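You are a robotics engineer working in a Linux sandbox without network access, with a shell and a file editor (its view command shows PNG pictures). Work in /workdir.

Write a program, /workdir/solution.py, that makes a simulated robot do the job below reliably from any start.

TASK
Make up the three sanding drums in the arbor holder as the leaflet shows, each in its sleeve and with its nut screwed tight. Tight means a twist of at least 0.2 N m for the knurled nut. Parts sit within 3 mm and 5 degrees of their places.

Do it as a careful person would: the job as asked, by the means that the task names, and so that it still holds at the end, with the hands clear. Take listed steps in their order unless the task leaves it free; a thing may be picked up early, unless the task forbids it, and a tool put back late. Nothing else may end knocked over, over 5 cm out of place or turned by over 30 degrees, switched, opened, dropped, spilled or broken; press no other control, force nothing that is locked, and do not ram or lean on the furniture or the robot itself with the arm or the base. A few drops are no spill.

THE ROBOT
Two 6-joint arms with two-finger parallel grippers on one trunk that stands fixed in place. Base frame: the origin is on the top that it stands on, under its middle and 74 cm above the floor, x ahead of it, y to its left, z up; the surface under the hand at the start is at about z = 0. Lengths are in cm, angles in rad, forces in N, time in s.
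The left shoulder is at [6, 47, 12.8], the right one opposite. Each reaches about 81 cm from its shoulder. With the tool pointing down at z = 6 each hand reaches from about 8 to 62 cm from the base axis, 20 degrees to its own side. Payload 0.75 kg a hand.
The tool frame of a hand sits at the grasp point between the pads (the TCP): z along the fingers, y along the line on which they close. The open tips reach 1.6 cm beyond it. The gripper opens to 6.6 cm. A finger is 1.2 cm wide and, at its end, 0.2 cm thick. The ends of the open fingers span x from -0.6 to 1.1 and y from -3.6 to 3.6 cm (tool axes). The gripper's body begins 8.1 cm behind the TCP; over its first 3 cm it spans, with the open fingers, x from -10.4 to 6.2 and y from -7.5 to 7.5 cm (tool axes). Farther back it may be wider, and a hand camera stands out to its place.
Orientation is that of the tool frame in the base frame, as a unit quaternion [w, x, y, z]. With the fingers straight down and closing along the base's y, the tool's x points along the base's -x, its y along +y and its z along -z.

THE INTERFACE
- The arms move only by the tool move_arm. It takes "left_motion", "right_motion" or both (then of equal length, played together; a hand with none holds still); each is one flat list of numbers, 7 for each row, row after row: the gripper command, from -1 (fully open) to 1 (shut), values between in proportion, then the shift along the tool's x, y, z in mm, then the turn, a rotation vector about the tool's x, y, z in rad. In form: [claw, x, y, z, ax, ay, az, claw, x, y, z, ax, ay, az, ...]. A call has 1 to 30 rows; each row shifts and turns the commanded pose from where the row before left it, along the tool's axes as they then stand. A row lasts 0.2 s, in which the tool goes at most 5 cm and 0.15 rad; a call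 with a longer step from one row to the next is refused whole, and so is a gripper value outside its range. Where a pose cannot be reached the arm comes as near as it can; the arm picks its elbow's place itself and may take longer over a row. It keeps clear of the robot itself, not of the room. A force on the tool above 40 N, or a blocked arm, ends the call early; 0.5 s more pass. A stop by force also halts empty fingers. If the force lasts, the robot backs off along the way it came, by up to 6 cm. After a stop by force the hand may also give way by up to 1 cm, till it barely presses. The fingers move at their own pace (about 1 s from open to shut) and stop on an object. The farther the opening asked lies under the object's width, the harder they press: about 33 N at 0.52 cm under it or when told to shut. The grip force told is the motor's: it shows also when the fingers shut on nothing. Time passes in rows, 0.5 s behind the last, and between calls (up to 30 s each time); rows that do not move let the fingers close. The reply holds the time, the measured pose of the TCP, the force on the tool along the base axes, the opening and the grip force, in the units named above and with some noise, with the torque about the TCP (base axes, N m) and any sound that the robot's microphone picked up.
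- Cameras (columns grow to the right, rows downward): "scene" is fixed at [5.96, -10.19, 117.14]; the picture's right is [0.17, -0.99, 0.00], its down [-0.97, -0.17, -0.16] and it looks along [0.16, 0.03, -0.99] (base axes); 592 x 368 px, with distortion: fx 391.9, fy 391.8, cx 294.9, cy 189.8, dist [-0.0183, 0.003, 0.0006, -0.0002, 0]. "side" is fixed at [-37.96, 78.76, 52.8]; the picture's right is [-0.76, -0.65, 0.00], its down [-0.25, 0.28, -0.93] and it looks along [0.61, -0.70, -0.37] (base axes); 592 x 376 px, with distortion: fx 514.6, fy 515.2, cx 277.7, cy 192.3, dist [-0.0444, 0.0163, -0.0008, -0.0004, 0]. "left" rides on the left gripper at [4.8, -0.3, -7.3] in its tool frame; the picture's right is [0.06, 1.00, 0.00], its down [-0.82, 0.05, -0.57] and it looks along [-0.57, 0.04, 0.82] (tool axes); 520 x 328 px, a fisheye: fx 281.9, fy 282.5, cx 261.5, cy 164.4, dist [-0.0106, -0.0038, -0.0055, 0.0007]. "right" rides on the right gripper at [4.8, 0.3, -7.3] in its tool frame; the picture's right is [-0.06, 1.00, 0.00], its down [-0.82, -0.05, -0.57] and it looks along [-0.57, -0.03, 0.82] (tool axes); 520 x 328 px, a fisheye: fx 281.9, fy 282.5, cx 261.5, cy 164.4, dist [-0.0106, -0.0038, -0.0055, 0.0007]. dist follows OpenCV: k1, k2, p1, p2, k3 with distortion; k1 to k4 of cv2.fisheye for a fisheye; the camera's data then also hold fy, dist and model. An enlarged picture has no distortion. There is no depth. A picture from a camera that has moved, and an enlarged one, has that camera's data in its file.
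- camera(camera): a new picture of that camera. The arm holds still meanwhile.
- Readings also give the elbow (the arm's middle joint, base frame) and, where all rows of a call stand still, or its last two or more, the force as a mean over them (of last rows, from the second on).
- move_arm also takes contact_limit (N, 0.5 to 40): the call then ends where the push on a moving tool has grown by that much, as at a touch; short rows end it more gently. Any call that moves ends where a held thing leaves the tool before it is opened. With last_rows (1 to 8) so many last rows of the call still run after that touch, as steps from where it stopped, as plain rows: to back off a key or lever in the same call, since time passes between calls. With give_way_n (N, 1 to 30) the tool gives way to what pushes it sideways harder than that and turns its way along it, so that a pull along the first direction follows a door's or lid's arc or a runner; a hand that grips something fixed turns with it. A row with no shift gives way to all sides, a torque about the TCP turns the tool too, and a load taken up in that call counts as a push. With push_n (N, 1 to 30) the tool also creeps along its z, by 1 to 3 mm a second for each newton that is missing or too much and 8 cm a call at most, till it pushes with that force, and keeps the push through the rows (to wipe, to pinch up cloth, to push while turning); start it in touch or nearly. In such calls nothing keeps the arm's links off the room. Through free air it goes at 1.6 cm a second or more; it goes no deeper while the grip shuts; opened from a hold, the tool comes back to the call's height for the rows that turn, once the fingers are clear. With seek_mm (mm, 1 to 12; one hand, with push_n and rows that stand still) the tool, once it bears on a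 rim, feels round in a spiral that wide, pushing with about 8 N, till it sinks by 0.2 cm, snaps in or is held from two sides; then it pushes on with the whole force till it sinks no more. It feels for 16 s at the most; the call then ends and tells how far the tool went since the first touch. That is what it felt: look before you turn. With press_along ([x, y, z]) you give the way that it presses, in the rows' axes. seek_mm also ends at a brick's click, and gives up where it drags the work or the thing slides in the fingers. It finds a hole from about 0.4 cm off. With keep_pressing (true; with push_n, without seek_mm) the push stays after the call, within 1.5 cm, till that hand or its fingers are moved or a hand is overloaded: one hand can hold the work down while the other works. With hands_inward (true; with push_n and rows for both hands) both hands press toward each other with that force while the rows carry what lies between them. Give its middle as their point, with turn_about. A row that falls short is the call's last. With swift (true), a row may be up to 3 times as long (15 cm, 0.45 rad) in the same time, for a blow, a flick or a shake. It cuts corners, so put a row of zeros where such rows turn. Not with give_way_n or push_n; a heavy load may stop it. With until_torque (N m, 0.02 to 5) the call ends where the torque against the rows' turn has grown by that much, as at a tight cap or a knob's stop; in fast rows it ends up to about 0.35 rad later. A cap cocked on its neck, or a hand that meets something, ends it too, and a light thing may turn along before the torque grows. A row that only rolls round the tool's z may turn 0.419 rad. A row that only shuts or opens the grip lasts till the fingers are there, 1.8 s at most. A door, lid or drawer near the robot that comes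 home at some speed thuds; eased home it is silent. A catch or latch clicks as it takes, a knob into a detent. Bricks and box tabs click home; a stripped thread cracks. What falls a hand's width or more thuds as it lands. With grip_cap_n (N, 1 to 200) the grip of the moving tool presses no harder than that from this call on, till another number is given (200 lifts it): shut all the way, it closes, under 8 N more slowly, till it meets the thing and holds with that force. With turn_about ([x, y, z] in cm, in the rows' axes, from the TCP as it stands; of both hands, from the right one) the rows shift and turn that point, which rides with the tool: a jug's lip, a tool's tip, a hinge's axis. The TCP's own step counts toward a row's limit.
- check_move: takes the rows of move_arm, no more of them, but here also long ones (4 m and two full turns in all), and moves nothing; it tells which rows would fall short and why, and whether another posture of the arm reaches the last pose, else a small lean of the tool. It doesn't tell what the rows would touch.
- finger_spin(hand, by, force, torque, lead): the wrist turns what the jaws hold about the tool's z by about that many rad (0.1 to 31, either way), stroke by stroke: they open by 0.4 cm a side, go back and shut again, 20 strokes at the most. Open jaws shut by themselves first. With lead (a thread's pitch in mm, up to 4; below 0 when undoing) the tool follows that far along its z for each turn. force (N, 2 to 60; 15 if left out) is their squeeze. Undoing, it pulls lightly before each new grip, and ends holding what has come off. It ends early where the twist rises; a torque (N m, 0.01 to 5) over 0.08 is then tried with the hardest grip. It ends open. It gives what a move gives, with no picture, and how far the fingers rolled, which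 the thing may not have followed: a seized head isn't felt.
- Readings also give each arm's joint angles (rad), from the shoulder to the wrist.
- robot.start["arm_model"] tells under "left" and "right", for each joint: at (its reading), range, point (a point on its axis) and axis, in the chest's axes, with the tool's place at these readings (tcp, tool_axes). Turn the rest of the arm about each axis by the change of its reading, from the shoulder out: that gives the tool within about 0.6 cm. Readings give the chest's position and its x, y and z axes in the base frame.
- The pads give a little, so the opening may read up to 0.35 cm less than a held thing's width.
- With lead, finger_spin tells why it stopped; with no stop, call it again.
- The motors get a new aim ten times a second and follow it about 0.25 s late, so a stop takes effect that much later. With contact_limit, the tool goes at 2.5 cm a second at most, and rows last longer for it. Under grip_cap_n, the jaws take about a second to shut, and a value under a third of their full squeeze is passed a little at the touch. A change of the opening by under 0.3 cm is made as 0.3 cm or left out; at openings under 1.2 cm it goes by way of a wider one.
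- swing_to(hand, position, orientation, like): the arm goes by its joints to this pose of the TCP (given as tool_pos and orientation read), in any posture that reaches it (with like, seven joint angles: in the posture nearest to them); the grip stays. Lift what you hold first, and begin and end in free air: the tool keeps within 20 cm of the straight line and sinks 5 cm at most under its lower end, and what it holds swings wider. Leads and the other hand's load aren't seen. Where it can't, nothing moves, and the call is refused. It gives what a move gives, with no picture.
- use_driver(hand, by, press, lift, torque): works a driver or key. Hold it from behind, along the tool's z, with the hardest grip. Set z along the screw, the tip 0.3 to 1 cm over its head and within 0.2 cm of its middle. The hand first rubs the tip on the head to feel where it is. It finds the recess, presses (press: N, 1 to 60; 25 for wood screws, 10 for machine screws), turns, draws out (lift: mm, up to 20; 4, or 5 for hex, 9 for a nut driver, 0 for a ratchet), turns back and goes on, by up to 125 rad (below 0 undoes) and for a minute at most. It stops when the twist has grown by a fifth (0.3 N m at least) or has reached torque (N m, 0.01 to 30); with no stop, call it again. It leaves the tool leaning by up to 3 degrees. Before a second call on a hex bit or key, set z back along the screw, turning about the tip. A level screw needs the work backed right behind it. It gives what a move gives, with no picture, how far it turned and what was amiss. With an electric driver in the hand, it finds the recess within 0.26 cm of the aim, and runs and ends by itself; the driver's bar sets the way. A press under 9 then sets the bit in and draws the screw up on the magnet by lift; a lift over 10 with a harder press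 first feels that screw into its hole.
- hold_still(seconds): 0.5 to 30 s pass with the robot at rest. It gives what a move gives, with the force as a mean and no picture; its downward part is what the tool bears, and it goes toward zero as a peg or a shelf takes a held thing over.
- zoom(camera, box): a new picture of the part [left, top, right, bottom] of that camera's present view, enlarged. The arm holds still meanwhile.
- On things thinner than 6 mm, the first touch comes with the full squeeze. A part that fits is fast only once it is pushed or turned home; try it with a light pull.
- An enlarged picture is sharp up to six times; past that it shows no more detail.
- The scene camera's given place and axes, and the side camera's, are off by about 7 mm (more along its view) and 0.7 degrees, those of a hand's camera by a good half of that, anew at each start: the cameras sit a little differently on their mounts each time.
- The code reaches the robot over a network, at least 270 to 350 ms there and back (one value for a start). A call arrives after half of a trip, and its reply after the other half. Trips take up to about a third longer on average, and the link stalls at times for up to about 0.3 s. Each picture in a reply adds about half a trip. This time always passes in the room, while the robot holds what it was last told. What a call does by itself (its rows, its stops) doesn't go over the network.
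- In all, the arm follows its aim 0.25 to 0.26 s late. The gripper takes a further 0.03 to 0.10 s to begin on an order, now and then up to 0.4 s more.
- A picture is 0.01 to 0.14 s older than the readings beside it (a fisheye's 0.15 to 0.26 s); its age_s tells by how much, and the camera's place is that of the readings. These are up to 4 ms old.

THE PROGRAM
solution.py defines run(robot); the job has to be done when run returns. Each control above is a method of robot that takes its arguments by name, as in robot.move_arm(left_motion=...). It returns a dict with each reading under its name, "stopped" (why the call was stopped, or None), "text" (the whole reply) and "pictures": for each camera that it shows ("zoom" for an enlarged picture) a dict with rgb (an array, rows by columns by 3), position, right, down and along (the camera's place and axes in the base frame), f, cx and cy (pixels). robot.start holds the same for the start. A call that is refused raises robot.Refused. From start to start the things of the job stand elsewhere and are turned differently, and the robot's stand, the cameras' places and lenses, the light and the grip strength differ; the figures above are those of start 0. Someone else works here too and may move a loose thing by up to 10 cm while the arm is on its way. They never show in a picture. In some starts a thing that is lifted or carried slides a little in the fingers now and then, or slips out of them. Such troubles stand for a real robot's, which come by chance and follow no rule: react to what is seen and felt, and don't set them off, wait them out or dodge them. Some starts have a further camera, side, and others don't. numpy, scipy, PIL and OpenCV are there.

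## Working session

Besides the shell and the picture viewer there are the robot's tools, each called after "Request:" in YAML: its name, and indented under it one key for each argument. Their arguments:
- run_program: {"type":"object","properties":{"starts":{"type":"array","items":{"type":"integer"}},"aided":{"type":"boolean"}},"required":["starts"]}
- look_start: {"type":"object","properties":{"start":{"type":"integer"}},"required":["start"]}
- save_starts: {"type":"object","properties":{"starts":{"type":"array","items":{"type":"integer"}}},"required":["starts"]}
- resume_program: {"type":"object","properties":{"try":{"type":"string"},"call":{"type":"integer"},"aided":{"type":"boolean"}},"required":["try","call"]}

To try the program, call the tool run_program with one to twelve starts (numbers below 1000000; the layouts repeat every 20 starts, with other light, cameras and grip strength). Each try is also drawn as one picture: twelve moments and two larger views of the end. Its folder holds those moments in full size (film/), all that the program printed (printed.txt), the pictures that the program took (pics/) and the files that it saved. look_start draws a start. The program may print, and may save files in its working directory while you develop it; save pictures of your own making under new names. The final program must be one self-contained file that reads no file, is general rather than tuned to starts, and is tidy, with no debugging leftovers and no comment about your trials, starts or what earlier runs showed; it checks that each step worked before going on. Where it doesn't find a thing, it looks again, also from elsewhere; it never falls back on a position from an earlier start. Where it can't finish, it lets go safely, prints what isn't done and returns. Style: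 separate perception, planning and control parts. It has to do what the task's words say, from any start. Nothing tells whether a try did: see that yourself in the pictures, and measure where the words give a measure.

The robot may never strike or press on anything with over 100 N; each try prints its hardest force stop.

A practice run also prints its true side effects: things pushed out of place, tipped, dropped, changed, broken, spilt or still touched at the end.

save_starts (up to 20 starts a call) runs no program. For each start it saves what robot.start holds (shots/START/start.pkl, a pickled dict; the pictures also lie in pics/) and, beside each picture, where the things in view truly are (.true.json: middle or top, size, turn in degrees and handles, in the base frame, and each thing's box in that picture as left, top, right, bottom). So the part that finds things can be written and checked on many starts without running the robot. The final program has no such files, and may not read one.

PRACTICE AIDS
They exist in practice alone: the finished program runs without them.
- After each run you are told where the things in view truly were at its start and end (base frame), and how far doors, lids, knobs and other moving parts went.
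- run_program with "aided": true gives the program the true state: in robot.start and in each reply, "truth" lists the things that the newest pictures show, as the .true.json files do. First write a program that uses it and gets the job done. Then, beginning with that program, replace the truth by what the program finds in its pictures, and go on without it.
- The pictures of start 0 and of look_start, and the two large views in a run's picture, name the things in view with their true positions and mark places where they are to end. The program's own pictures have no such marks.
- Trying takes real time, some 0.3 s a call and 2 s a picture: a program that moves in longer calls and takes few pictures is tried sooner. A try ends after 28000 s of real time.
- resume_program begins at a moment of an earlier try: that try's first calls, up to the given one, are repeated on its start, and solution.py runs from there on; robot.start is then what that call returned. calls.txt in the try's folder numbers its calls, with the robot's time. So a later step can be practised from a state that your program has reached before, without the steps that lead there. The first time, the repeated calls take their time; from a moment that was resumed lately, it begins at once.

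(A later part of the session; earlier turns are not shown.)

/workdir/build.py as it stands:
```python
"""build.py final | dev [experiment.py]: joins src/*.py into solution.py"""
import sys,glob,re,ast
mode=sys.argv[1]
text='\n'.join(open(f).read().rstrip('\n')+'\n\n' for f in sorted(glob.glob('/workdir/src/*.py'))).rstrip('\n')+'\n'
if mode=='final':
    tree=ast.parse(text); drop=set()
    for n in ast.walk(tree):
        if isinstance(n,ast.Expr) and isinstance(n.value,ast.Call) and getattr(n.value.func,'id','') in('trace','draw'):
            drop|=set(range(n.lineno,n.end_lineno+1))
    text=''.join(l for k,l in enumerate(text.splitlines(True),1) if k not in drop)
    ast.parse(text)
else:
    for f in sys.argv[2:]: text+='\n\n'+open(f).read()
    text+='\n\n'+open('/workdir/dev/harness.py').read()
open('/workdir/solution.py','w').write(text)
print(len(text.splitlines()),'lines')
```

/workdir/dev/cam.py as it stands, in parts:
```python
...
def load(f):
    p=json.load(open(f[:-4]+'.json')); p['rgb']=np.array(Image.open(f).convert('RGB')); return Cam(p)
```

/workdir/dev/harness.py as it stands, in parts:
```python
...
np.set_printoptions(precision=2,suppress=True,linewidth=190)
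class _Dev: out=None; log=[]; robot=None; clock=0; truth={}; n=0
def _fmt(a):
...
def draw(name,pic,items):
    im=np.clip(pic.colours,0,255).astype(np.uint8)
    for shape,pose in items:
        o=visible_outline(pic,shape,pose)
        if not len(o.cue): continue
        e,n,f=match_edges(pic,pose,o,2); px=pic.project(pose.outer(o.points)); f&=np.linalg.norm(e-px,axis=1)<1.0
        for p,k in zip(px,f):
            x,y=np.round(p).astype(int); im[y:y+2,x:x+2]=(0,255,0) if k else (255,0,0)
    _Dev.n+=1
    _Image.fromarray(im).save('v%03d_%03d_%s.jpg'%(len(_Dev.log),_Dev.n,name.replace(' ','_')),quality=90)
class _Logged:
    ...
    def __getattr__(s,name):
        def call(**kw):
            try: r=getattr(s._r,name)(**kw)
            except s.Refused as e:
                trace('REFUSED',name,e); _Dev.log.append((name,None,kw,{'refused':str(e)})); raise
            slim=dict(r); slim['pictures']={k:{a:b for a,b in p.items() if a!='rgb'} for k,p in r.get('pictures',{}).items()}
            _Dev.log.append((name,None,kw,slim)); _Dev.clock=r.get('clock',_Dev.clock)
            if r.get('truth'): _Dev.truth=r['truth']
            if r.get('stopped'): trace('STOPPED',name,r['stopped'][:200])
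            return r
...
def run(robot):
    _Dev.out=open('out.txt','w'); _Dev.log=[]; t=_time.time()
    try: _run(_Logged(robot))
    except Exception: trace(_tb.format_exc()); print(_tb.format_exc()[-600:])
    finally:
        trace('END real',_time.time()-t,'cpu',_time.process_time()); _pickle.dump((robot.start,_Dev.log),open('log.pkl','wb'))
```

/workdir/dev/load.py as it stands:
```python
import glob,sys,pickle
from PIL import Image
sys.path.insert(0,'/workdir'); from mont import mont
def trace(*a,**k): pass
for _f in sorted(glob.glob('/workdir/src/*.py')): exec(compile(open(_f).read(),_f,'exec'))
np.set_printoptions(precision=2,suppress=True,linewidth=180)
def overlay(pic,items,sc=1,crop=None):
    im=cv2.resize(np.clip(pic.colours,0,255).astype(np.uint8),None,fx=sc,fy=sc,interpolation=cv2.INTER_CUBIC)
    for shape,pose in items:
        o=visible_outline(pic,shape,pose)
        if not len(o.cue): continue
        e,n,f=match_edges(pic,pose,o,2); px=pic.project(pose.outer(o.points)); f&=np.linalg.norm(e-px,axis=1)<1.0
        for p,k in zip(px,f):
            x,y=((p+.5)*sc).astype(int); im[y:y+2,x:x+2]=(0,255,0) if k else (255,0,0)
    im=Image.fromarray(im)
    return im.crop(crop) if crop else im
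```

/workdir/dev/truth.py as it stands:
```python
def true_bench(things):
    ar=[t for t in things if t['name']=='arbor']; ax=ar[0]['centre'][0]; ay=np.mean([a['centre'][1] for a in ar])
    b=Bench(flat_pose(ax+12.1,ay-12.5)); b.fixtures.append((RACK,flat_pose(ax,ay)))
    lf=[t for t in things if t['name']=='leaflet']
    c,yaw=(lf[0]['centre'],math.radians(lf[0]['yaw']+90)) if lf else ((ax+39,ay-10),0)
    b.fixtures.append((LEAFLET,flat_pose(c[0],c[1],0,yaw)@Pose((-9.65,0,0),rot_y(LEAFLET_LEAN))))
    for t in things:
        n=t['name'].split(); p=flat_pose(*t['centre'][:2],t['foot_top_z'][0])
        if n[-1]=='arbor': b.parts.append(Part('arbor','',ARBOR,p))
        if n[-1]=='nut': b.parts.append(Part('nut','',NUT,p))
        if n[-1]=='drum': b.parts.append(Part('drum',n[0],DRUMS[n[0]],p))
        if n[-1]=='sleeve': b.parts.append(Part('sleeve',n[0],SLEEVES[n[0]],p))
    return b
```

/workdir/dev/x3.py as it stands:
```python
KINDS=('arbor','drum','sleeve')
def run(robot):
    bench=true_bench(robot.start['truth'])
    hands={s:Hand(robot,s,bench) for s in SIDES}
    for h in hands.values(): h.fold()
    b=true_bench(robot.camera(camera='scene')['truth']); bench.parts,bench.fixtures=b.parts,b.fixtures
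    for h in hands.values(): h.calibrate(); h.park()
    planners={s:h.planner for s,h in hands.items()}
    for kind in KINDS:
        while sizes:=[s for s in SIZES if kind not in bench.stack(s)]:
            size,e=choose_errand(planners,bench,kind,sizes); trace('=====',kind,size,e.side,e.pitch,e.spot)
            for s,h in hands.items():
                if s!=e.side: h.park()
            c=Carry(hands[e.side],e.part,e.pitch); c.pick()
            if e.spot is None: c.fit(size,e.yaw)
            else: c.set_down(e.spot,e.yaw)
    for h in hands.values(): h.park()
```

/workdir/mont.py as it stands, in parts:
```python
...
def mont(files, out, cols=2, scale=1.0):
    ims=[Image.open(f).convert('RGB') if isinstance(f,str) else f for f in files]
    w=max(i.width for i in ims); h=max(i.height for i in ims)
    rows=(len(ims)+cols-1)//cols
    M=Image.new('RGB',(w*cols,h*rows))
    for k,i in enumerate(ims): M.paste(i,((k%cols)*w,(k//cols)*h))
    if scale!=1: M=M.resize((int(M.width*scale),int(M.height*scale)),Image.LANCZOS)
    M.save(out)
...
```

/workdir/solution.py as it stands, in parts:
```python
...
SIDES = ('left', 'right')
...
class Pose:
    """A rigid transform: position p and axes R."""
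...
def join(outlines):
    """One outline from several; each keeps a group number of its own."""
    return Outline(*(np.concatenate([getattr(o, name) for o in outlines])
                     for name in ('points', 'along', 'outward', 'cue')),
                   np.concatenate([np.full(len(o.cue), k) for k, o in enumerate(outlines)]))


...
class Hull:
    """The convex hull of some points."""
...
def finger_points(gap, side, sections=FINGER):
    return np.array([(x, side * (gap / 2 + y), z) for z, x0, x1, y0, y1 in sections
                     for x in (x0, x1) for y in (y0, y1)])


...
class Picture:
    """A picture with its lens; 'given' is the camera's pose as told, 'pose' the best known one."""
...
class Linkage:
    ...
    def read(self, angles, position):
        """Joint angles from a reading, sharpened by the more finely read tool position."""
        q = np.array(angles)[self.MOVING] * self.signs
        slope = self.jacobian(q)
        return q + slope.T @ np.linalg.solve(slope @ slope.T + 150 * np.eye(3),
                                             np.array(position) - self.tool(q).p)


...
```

View /tmp/a.png

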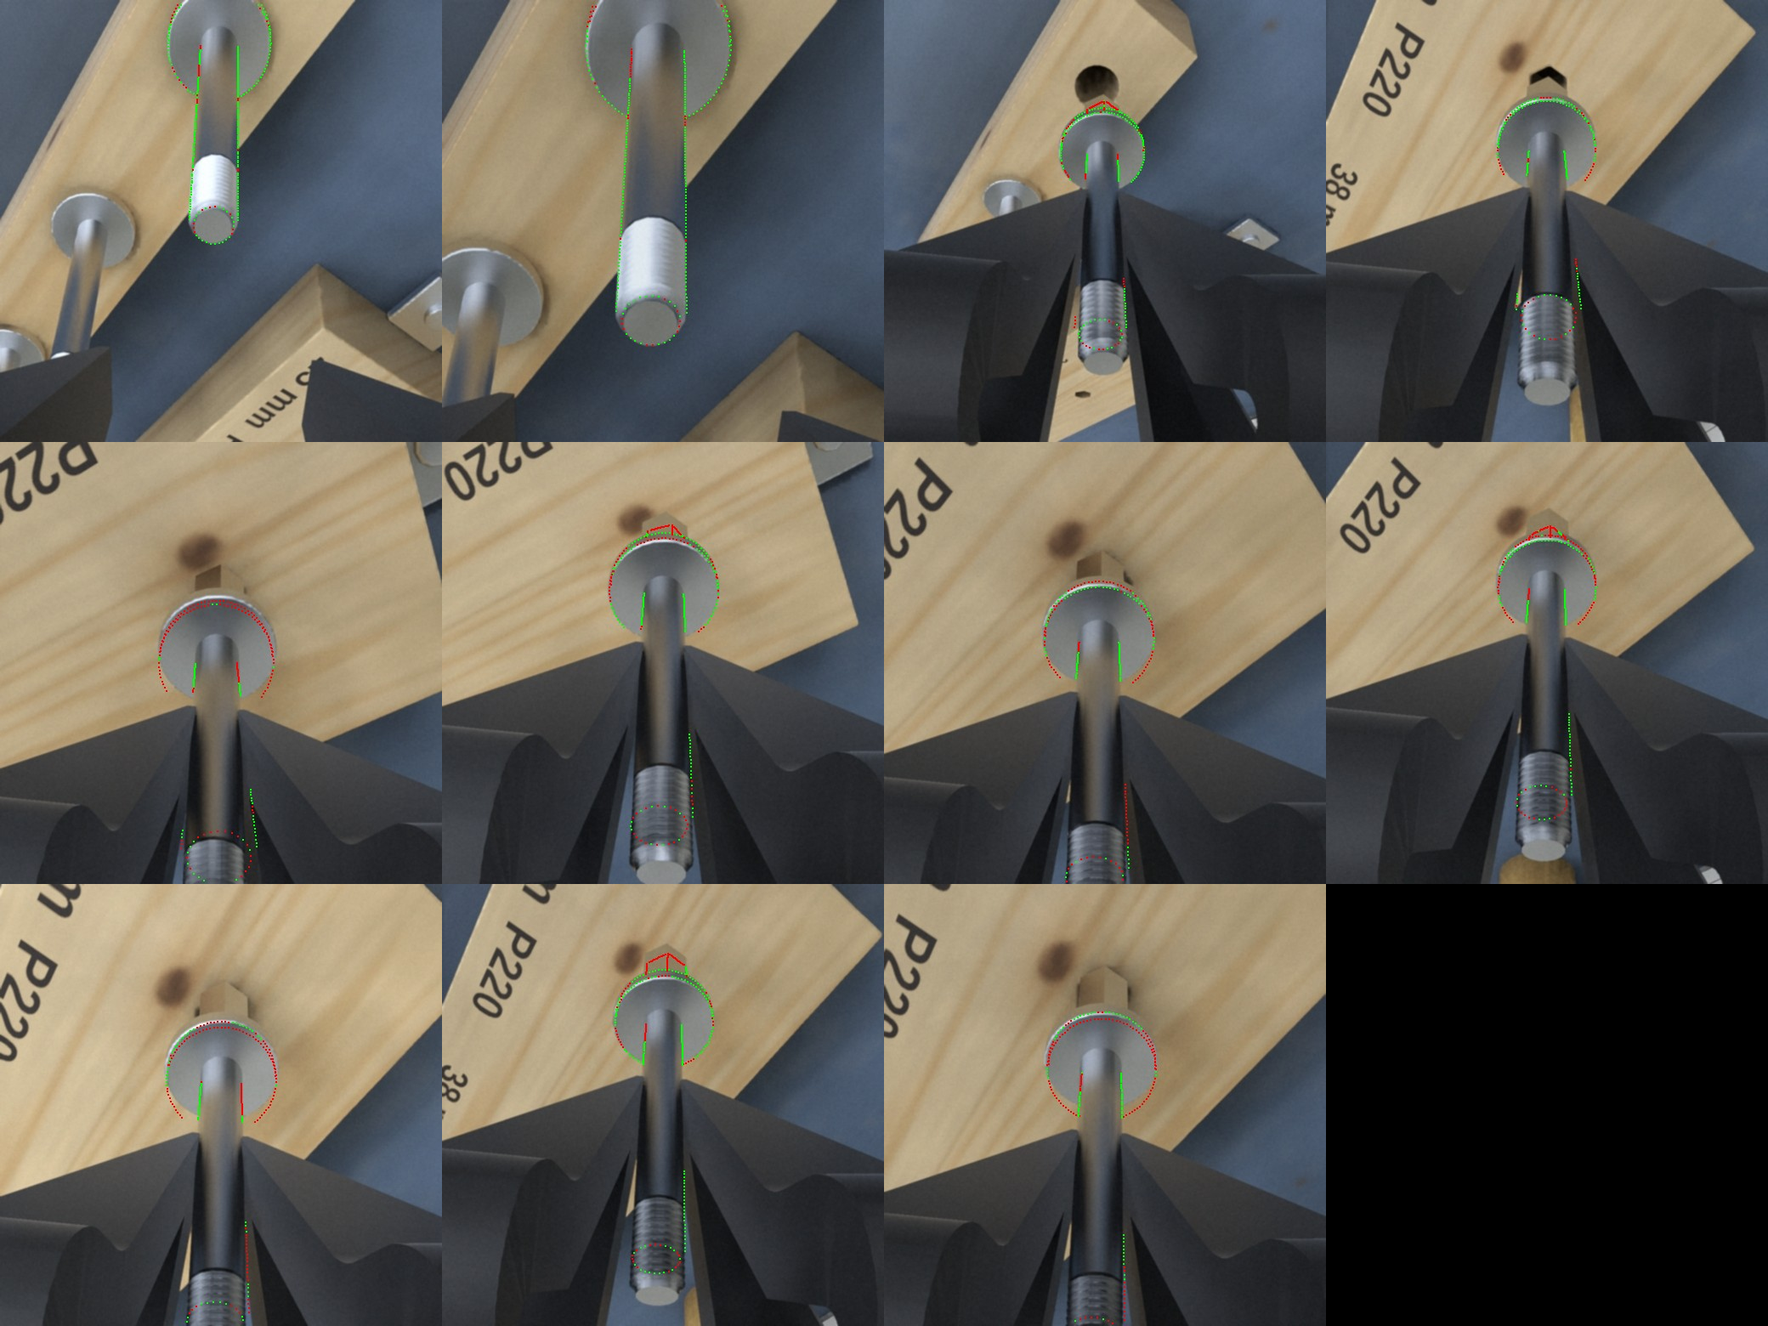

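```bash
cd /workdir && python3 - <<'E'
s=open('dev/harness.py').read()
s=s.replace("clock=0; truth={}; n=0","clock=0; truth={}; n=0; views=[]")
s=s.replace("    _Dev.n+=1\n","""    _Dev.n+=1; tp=lambda P:(P.p.copy(),P.R.copy())
    call,cam=_Dev.lastpic
    _Dev.views.append(dict(name=name,call=call,cam=cam,pose=tp(pic.pose),tool=tp(pic.tool) if hasattr(pic,'tool') else None,items=[(s.__dict__.get('height'),s.__dict__.get('radius'),tp(p)) for s,p in items],gaps=dict(_Dev.gaps)))
""")
s=s.replace("            if r.get('truth')","""            if r.get('pictures'): _Dev.lastpic=(len(_Dev.log),list(r['pictures'])[0]); _Dev.lastcam=kw.get('camera')
            if 'left_finger_gap' in r: _Dev.gaps={h:r[h+'_finger_gap'] for h in SIDES}
            if r.get('truth')""")
s=s.replace("_pickle.dump((robot.start,_Dev.log),open('log.pkl','wb'))","_pickle.dump((robot.start,_Dev.log),open('log.pkl','wb')); _pickle.dump(_Dev.views,open('views.pkl','wb'))")
open('dev/harness.py','w').write(s)
E
cat > dev/replay.py <<'E'
"""replay.py rundir [solution]: runs a solution against a logged try, in /tmp/replay"""
import sys,os,pickle,numpy as np
from PIL import Image
run=os.path.abspath(sys.argv[1]); src=open(sys.argv[2] if len(sys.argv)>2 else '/workdir/solution.py').read()
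start,LOG=pickle.load(open(run+'/log.pkl','rb'))
class Refused(Exception): pass
class End(BaseException): pass
class R:
    k=0
    def __init__(s): s.start=start; s.Refused=Refused
    def __getattr__(s,name):
        def call(**kw):
            if s.k>=len(LOG) or LOG[s.k][0]!=name: print('replay ends at',s.k,name); raise End()
            r=dict(LOG[s.k][3]); s.k+=1
            if 'refused' in r: raise Refused(r['refused'])
            r['pictures']={c:dict(p,rgb=np.array(Image.open(f'{run}/pics/{s.k:03d}_{c}.png').convert('RGB'))) for c,p in r['pictures'].items()}
            return r
        return call
os.system('rm -rf /tmp/replay; mkdir -p /tmp/replay'); os.chdir('/tmp/replay'); g={'__name__':'__main__'}; g=globals()
exec(compile(src,'solution.py','exec'),g)
try: run_=g['run']; run=os.path.abspath(os.path.join('/workdir',sys.argv[1])) if not sys.argv[1].startswith('/') else sys.argv[1]; run_(R())
except End: pass
E
cat >> dev/load.py <<'E'
class Run:
    def __init__(s,name):
        s.dir=sorted(glob.glob(f'/workdir/runs/{name}'))[-1]; s.start,s.log=pickle.load(open(s.dir+'/log.pkl','rb'))
        try: s.views=pickle.load(open(s.dir+'/views.pkl','rb'))
        except FileNotFoundError: s.views=[]
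    def shot(s,call,cam=None):
        ps=s.log[call-1][3]['pictures']; cam=cam or list(ps)[0]
        return dict(ps[cam],rgb=np.array(Image.open(f'{s.dir}/pics/{call:03d}_{cam}.png').convert('RGB')))
    def pic(s,v):
        p=Picture(s.shot(v['call'],v['cam'])); p.pose=Pose(*v['pose']); p.items=[Pose(*i[2]) for i in v['items']]; p.name=v['name']; p.call=v['call']
        p.dims=[i[:2] for i in v['items']]
        if v['tool']:
            p.tool=Pose(*v['tool']); p.gap=v['gaps'][s.log[v['call']-1][2]['camera']]
            p.screens=[(Hull(finger_points(p.gap,k,FINGER[:4])),p.tool) for k in (-1,1)]
        return p
    def pics(s,*names): return [s.pic(v) for v in s.views if v['name'] in names]
E
python3 build.py dev dev/truth.py dev/x3.py && python3 dev/replay.py runs/011_start1 | tail -1; cp /tmp/replay/views.pkl runs/011_start1/; python3 - <<'E'
from PIL import Image
import sys; sys.path.insert(0,'/workdir'); from mont import mont
import numpy as np
d='/workdir/runs/011_start1/pics/'
def c(f,box,g=1):
    im=Image.open(d+f).convert('RGB').crop(box).resize((450,450),Image.BICUBIC); a=np.array(im).astype(float); a=(a-a.mean())*g+a.mean(); return Image.fromarray(np.clip(a,0,255).astype(np.uint8))
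mont([c('055_zoom.png',(170,270,330,430)),c('063_zoom.png',(180,330,340,490)),c('061_zoom.png',(190,60,330,200),2),c('128_zoom.png',(190,50,330,190),2),
 c('125_zoom.png',(190,90,330,230),2),c('080_zoom.png',(190,110,330,250),2),c('../../008_start0/tip1.png',(150,230,400,480)),c('../../008_start0/all1.png',(150,230,330,410),2)],'/tmp/a.png',4)
E
```

```text
1434 lines
Traceback (most recent call last):
  File "<stdin>", line 7, in <module>
  File "<stdin>", line 6, in c
FileNotFoundError: [Errno 2] No such file or directory: '/workdir/runs/011_start1/pics/055_zoom.png'
```

View /tmp/a.png

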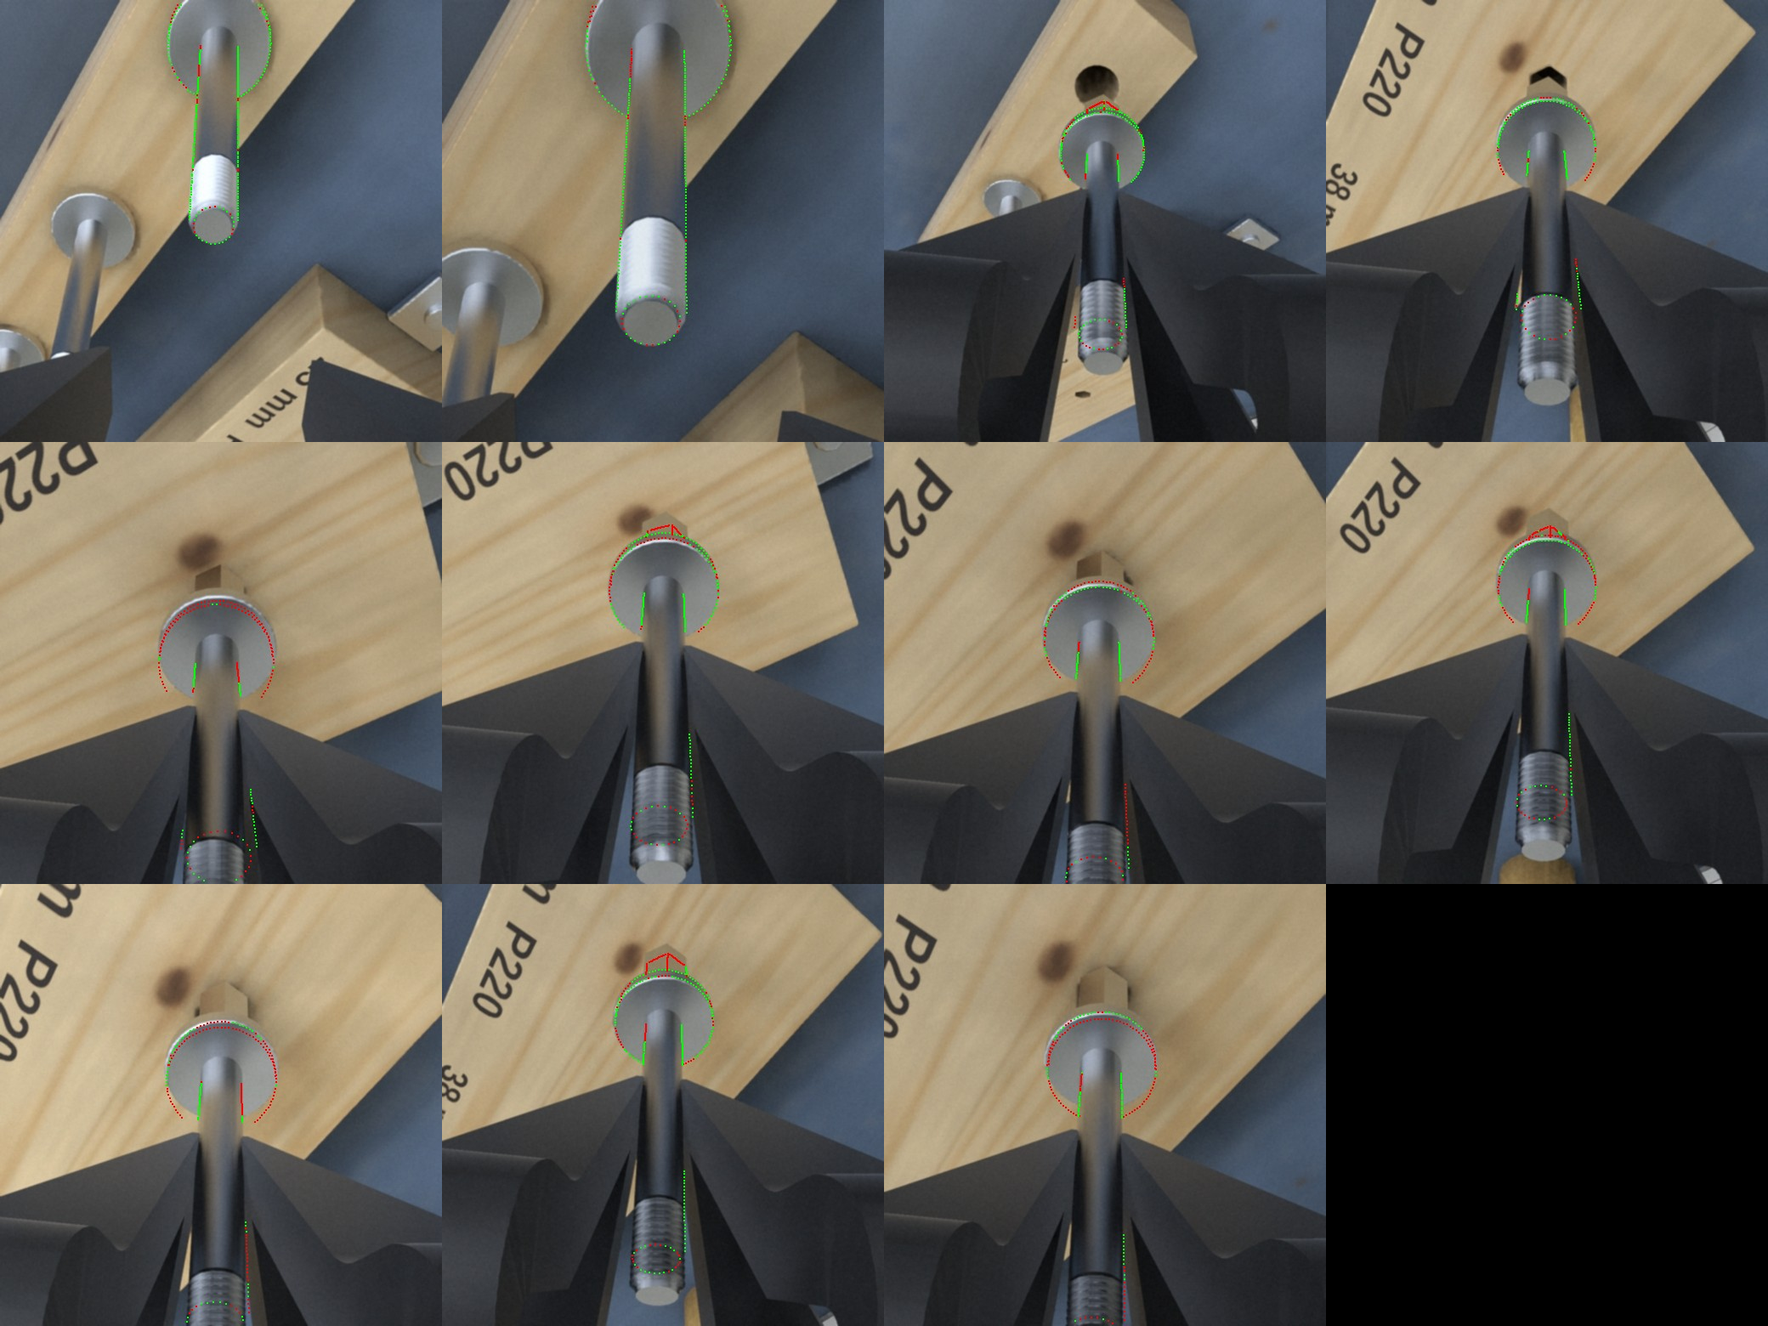

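```bash
cd /workdir && ls runs/011_start1/pics | grep png | tr '\n' ' '; tail -5 /tmp/replay/out.txt; tail -3 runs/011_start1/calls.txt
```

```text
    fp = builtins.open(filename, "rb")
FileNotFoundError: [Errno 2] No such file or directory: '/workdir/runs/011_start1/pics/005_scene.png'

[4 11s] END real 0.015 cpu 0.594
146 226.2 s move_arm
147 226.5 s zoom
148 228.3 s move_arm
```

```bash
cd /workdir && ls && wc -l src/*.py dev/*.py && cat src/a_base.py src/b_shapes.py
```

```text
build.py
dev
mont.py
o.sh
pics
runs
shots
solution.py
src
start0
   126 src/a_base.py
   270 src/b_shapes.py
   241 src/c_vision.py
   142 src/d_arm.py
   247 src/f_plan.py
   181 src/g_hand.py
   138 src/h_job.py
    20 dev/ba1.py
    29 dev/cal1.py
    40 dev/cal2.py
    37 dev/cam.py
    19 dev/e1.py
    24 dev/e2.py
    34 dev/e3.py
    47 dev/e4.py
    59 dev/fit.py
    45 dev/harness.py
    25 dev/kin.py
    40 dev/lib.py
    32 dev/load.py
    22 dev/replay.py
    22 dev/t1.py
    56 dev/t2.py
    28 dev/t3.py
     9 dev/t4.py
    23 dev/t5.py
    13 dev/truth.py
    44 dev/x1.py
    22 dev/x2.py
    17 dev/x3.py
  2052 total
"""Makes up three sanding drums in the arbor holder: arbors, drums, sleeves, nuts.

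Lengths are in cm and angles in rad.  The world frame is the base frame as the scene camera
sees it; each arm is calibrated against the holder, which is screwed to the table.
"""
import itertools
import math
from dataclasses import dataclass, field

import cv2
import numpy as np
from scipy.optimize import least_squares
from scipy.spatial import ConvexHull
from scipy.spatial.transform import Rotation

# ======================================================================================
# Geometry
# ======================================================================================

UP = np.array([0.0, 0.0, 1.0])
SIDES = ('left', 'right')


def rot_x(angle):
    c, s = math.cos(angle), math.sin(angle)
    return np.array([[1, 0, 0], [0, c, -s], [0, s, c]])


def rot_y(angle):
    c, s = math.cos(angle), math.sin(angle)
    return np.array([[c, 0, s], [0, 1, 0], [-s, 0, c]])


def rot_z(angle):
    c, s = math.cos(angle), math.sin(angle)
    return np.array([[c, -s, 0], [s, c, 0], [0, 0, 1]])


def from_rotvec(vector):
    return cv2.Rodrigues(np.array(vector, float))[0]


def to_rotvec(matrix):
    return Rotation.from_matrix(matrix).as_rotvec()


def unit(vectors):
    return vectors / (np.linalg.norm(vectors, axis=-1, keepdims=True) + 1e-12)


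def wrap(angle, period=2 * math.pi):
    return (angle + period / 2) % period - period / 2


def span(half_width, step):
    """Evenly spaced values from -half_width to half_width, zero among them."""
    count = int(round(half_width / step))
    return np.arange(-count, count + 1) * step


def turn_between(start, end):
    """The shortest rotation that takes one unit vector to another."""
    axis = np.cross(start, end)
    return from_rotvec(unit(axis) * math.atan2(np.linalg.norm(axis), start @ end))


class Pose:
    """A rigid transform: position p and axes R."""

    def __init__(self, p=(0, 0, 0), R=None):
        self.p = np.array(p, float)
        self.R = np.eye(3) if R is None else R

    def __matmul__(self, other):
        return Pose(self.p + self.R @ other.p, self.R @ other.R)

    def inverse(self):
        return Pose(-self.p @ self.R, self.R.T)

    def outer(self, points):
        """Points of this frame, given in the parent frame."""
        return np.asarray(points, float) @ self.R.T + self.p

    def inner(self, points):
        """Points of the parent frame, given in this frame."""
        return (np.asarray(points, float) - self.p) @ self.R

    def shifted(self, shift):
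        return Pose(self.p + shift, self.R)

    def raised(self, height):
        return self.shifted(UP * height)

    def nudged(self, step):
        """Moved by a shift and a rotation vector, both along its own axes."""
        return self @ Pose(step[:3], from_rotvec(step[3:]))

    def step_to(self, other):
        """The nudge that leads to another pose."""
        return np.r_[self.inner(other.p), to_rotvec(self.R.T @ other.R)]

    def towards(self, other, share):
        return self.nudged(self.step_to(other) * share)

    @property
    def yaw(self):
        return math.atan2(-self.R[0, 1], self.R[1, 1])

    @property
    def tilt(self):
        return math.acos(min(1.0, max(-1.0, self.R[2, 2])))


class Trouble(Exception):
    """A step did not work out."""


def flat_pose(x, y, z=0.0, yaw=0.0):
    return Pose((x, y, z), rot_z(yaw))


def hand_down(yaw, pitch=0.0):
    """Tool axes with the fingers down; a pitch leans the fingers away from the camera's side."""
    return rot_z(yaw) @ np.diag([-1.0, 1.0, -1.0]) @ rot_y(-pitch)


# ======================================================================================
# Shapes of the things
# ======================================================================================

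ANY_EDGE, WOOD_EDGE, HOLE_EDGE, DARK_EDGE = range(4)


@dataclass
class Outline:
    """Sample points on the edges of a shape, with the way along and out of each edge."""
    points: np.ndarray
    along: np.ndarray
    outward: np.ndarray
    cue: np.ndarray
    group: np.ndarray

    def __getitem__(self, keep):
        return Outline(self.points[keep], self.along[keep], self.outward[keep], self.cue[keep],
                       self.group[keep])


def join(outlines):
    """One outline from several; each keeps a group number of its own."""
    return Outline(*(np.concatenate([getattr(o, name) for o in outlines])
                     for name in ('points', 'along', 'outward', 'cue')),
                   np.concatenate([np.full(len(o.cue), k) for k, o in enumerate(outlines)]))


def line_edge(start, end, outward, spacing, cue=ANY_EDGE, trim=0.0):
    start, end = np.array(start, float), np.array(end, float)
    count = max(2, int(np.linalg.norm(end - start) / spacing))
    share = trim + (1 - 2 * trim) * (np.arange(count) + 0.5) / count
    return Outline(start + share[:, None] * (end - start), np.tile(unit(end - start), (count, 1)),
                   np.tile(np.array(outward, float), (count, 1)), np.full(count, cue),
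                   np.zeros(count, int))


def ring_edge(radius, height, spacing, cue=ANY_EDGE):
    count = max(16, int(2 * math.pi * radius / spacing))
    angle = np.arange(count) * 2 * math.pi / count
    out = np.c_[np.cos(angle), np.sin(angle), np.zeros(count)]
    return Outline(out * radius + UP * height, np.cross(UP, out), out, np.full(count, cue),
                   np.zeros(count, int))


def hexagon(apothem, height, turn=0.0):
    """Corners of a hexagon; unturned, a corner lies on the x axis."""
    angle = turn + np.arange(7) * math.pi / 3
    radius = apothem / math.cos(math.pi / 6)
    return np.c_[radius * np.cos(angle), radius * np.sin(angle), np.full(7, height)]


class Block:
    """A wooden block, perhaps with hexagonal holes in its top."""

    def __init__(self, low, high, holes=(), apothem=0.0):
        self.low, self.high = np.array(low, float), np.array(high, float)
        self.holes, self.apothem = holes, apothem
        self.spacing = 0.25

    def outline(self, eye):
        edges = []
        for axis, sides in itertools.product(range(3), itertools.product((0, 1), repeat=2)):
            start, outward, facing = self.low.copy(), np.zeros(3), []
            for other, side in zip([k for k in range(3) if k != axis], sides):
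                start[other] = (self.low, self.high)[side][other]
                outward[other] = 2 * side - 1
                facing.append((eye[other] - start[other]) * outward[other] > 0)
            if facing[0] != facing[1]:
                end = start.copy()
                end[axis] = self.high[axis]
                edges.append(line_edge(start, end, outward, self.spacing, WOOD_EDGE))
        for y in self.holes:
            corners = hexagon(self.apothem, 0.0)
            for a, b in zip(corners[:-1], corners[1:]):
                centre = np.array([0, y, self.high[2]])
                edges.append(line_edge(centre + a, centre + b, a + b, 0.2, HOLE_EDGE, 0.15))
        return join(edges)

    def hides(self, eye, points, margin):
        corners = np.array(list(itertools.product(*zip(self.low, self.high))))
        return Hull(corners).hides(eye, points, -margin)

    def distance(self, points):
        beyond = np.maximum(self.low - points, points - self.high)
        return np.linalg.norm(np.maximum(beyond, 0), axis=-1) + np.minimum(beyond.max(-1), 0)


class Turned:
    """A solid of revolution about z, with its foot at z = 0.

    profile: (height, radius) from the foot up; bore: the radius of a hole through it;
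    rings: the (height, radius) of edges that show; walls: (from, to, radius) of outlines that show.
    """

    def __init__(self, profile, bore, rings, walls, spacing):
        self.heights, self.radii = np.array(profile, float).T
        self.bore, self.rings, self.walls, self.spacing = bore, rings, walls, spacing
        self.height, self.radius = self.heights[-1], self.radii.max()

    def outline(self, eye):
        edges = [ring_edge(radius, height, self.spacing) for height, radius in self.rings]
        edges += self.straight_edges(eye)
        outline = join(edges)
        return outline[~self.hides(eye, outline.points)]

    def straight_edges(self, eye):
        edges, bearing, away = [], math.atan2(eye[1], eye[0]), math.hypot(eye[0], eye[1])
        for (low, high, radius), side in itertools.product(self.walls, (-1, 1)):
            if away > radius * 1.05:
                out = rot_z(bearing + side * math.acos(radius / away))[:, 0]
                edges.append(line_edge(out * radius + UP * low, out * radius + UP * high, out,
                                       self.spacing))
        return edges

    def hides(self, eye, points, margin=-0.02):
        """Which of the points lie behind the solid, seen from the eye."""
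        way = unit(eye - points)
        middle = np.maximum(np.sum((UP * self.height / 2 - points) * way, axis=1), 0)
        extent = math.hypot(self.height / 2, self.radius) + 0.3
        first = np.maximum(middle - extent, 0.05)[:, None]
        travel = first + np.linspace(0, 1, 90) ** 1.5 * ((middle + extent)[:, None] - first)
        probes = points[:, None] + travel[..., None] * way[:, None]
        z, r = probes[..., 2], np.hypot(probes[..., 0], probes[..., 1])
        return np.any((z > -margin) & (z < self.height + margin) & (r > self.bore - margin)
                      & (r < np.interp(z, self.heights, self.radii) + margin), axis=1)

    def distance(self, points):
        radial = np.hypot(points[..., 0], points[..., 1]) - self.radius
        axial = np.maximum(-points[..., 2], points[..., 2] - self.height)
        return (np.hypot(np.maximum(radial, 0), np.maximum(axial, 0))
                + np.minimum(np.maximum(radial, axial), 0))


class HexShanked(Turned):
    """A turned part whose foot is a hexagonal shank."""

    def shank_edges(self, eye):
        corners, edges = hexagon(SHANK_APOTHEM, SHANK_BEVEL), []
        normals = unit((corners[:-1] + corners[1:]) * (1, 1, 0))
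        facing = normals @ eye > SHANK_APOTHEM
        for k, corner in enumerate(corners[:-1]):
            if facing[k] or facing[k - 1]:
                edges.append(line_edge(corner, corner + UP * (SHANK - SHANK_BEVEL), corner * (1, 1, 0),
                                       self.spacing))
            if facing[k]:
                edges.append(line_edge(corner, corners[k + 1], normals[k], self.spacing / 2, trim=0.1))
        return edges

    def straight_edges(self, eye):
        return super().straight_edges(eye) + self.shank_edges(eye)


class Hull:
    """The convex hull of some points."""

    def __init__(self, points):
        faces = ConvexHull(points).equations
        self.normals, self.offsets = faces[:, :3], faces[:, 3]

    def hides(self, eye, points, margin):
        start = points @ self.normals.T + self.offsets - margin
        change = (eye - points) @ self.normals.T
        crossing = -start / np.where(np.abs(change) < 1e-9, 1e-9, change)
        entry = np.where(change < 0, crossing, 0).max(axis=1)
        return np.maximum(entry, 0) < np.where(change >= 0, crossing, 1).min(axis=1)


SIZES = ('small', 'medium', 'large')
HOLDER_TOP = 3.1
HOLES = dict(zip(SIZES, (9.5, 0.0, -9.5)))
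HOLDER = Block((-5.1, -14, 0), (3.9, 14, HOLDER_TOP), tuple(HOLES.values()), 0.53)
RACK = Block((-1.8, -8, 0), (1.8, 8, 2.8))
RACK_SLOTS = (5.5, 0.0, -5.5)
LEAFLET = Block((0, -21, 0), (8, 21, 29.8))
LEAFLET_LEAN = 0.47
TABLE = Block((-200, -200, -10), (200, 200, 0))

SHANK, SHANK_APOTHEM, SHANK_BEVEL = 2.4, 0.5, 0.15
COLLAR_TOP, ARBOR_HEIGHT, SHAFT_RADIUS = 2.7, 9.2, 0.4
DRUM_HEIGHT, FLANGE, SLEEVE_HEIGHT, NUT_HEIGHT = 5.3, 0.3, 5.0, 1.4
DRUM_RADII = dict(zip(SIZES, (1.25, 1.9, 2.5)))


def arbor_shape(kind):
    neck = ARBOR_HEIGHT - 0.1
    return kind([(0, 0.4), (SHANK_BEVEL, 0.48), (SHANK, 0.48), (SHANK, 1.1), (COLLAR_TOP, 1.1),
                 (COLLAR_TOP, SHAFT_RADIUS), (neck, SHAFT_RADIUS), (ARBOR_HEIGHT, 0.33)], -1.0,
                [(COLLAR_TOP, 1.1), (SHANK, 1.1), (ARBOR_HEIGHT, 0.33)],
                [(COLLAR_TOP, neck, SHAFT_RADIUS)], 0.07)


def drum_shape(radius):
    flange, bevel = radius + 0.25, 0.25
    return Turned([(0, flange), (FLANGE, flange), (FLANGE, radius), (DRUM_HEIGHT - bevel, radius),
                   (DRUM_HEIGHT, radius - bevel)], 0.45,
                  [(FLANGE, flange), (FLANGE, radius), (DRUM_HEIGHT, radius - bevel), (DRUM_HEIGHT, 0.45)],
                  [(FLANGE, DRUM_HEIGHT - bevel, radius)], 0.1)


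def sleeve_shape(radius):
    inner, outer = radius + 0.03, radius + 0.24
    return Turned([(0, outer), (SLEEVE_HEIGHT, outer)], inner,
                  [(0, outer), (SLEEVE_HEIGHT, outer), (SLEEVE_HEIGHT, inner)],
                  [(0, SLEEVE_HEIGHT, outer)], 0.12)


ARBOR, BARE_ARBOR = arbor_shape(Turned), arbor_shape(HexShanked)
DRUMS = {size: drum_shape(radius) for size, radius in DRUM_RADII.items()}
SLEEVES = {size: sleeve_shape(radius) for size, radius in DRUM_RADII.items()}
NUT = Turned([(0, 1.28), (1.33, 1.28), (NUT_HEIGHT, 1.22)], 0.43,
             [(NUT_HEIGHT, 1.25), (NUT_HEIGHT, 0.43)], [(0.3, 1.3, 1.28)], 0.07)

# The gripper in its tool frame.  A finger, by sections: z, x from, x to, inner face, outer face.
FULL_GAP = 6.6
FINGER = np.array([(1.6, -0.2, 0.8, 0, 0.2), (0, -0.5, 1.1, 0.08, 0.9), (-1.5, -0.8, 1.5, 0.16, 1.6),
                   (-4, -1.6, 2.3, 0.35, 2.8), (-6.4, -2.6, 2.6, 0.8, 2.8), (-8.1, -2.6, 2.6, 0.8, 2.8)])
GRIPPER_BLOCKS = [((-2.6, -7.5, -11.5), (2.6, 7.5, -8.1)), ((-10.4, -2.8, -15.5), (-2.6, 2.8, -9)),
                  ((2.6, -1.6, -10.5), (6.2, 1.6, -7)), ((-3.5, -3.5, -23), (3.5, 3.5, -11.5))]


def finger_points(gap, side, sections=FINGER):
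    return np.array([(x, side * (gap / 2 + y), z) for z, x0, x1, y0, y1 in sections
                     for x in (x0, x1) for y in (y0, y1)])


def block_points(low, high, spacing=1.8):
    """Points all over the faces of a box."""
    ticks = [np.linspace(a, b, int((b - a) / spacing) + 2) for a, b in zip(low, high)]
    points = np.stack(np.meshgrid(*ticks), axis=-1).reshape(-1, 3)
    return points[np.any(np.isclose(points, low) | np.isclose(points, high), axis=1)]


@dataclass(eq=False)
class Part:
    """A loose part; the pose is that of the middle of its foot."""
    kind: str
    size: str
    shape: Turned
    pose: Pose
    fitted: bool = False

    def __str__(self):
        return f'{self.size} {self.kind}'.strip()


@dataclass
class Bench:
    """What is known to stand on the table."""
    holder: Pose
    fixtures: list = field(default_factory=list)
    parts: list = field(default_factory=list)

    def solids(self, without=()):
        return ([(HOLDER, self.holder)] + self.fixtures
                + [(part.shape, part.pose) for part in self.parts if part not in without])

    def loose(self, kind, size):
        return [part for part in self.parts
                if part.kind == kind and part.size in ('', size) and not part.fitted]

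    def stack(self, size):
        return {part.kind: part for part in self.parts if part.fitted and part.size == size}

    def seat(self, kind, size):
        """Where a part of the set of this size belongs."""
        if kind == 'arbor':
            return self.holder @ Pose((0, HOLES[size], HOLDER_TOP - SHANK))
        height = {'drum': 0.0, 'sleeve': FLANGE, 'nut': DRUM_HEIGHT}[kind]
        return self.stack(size)['arbor'].pose @ Pose(UP * (COLLAR_TOP + height))
```

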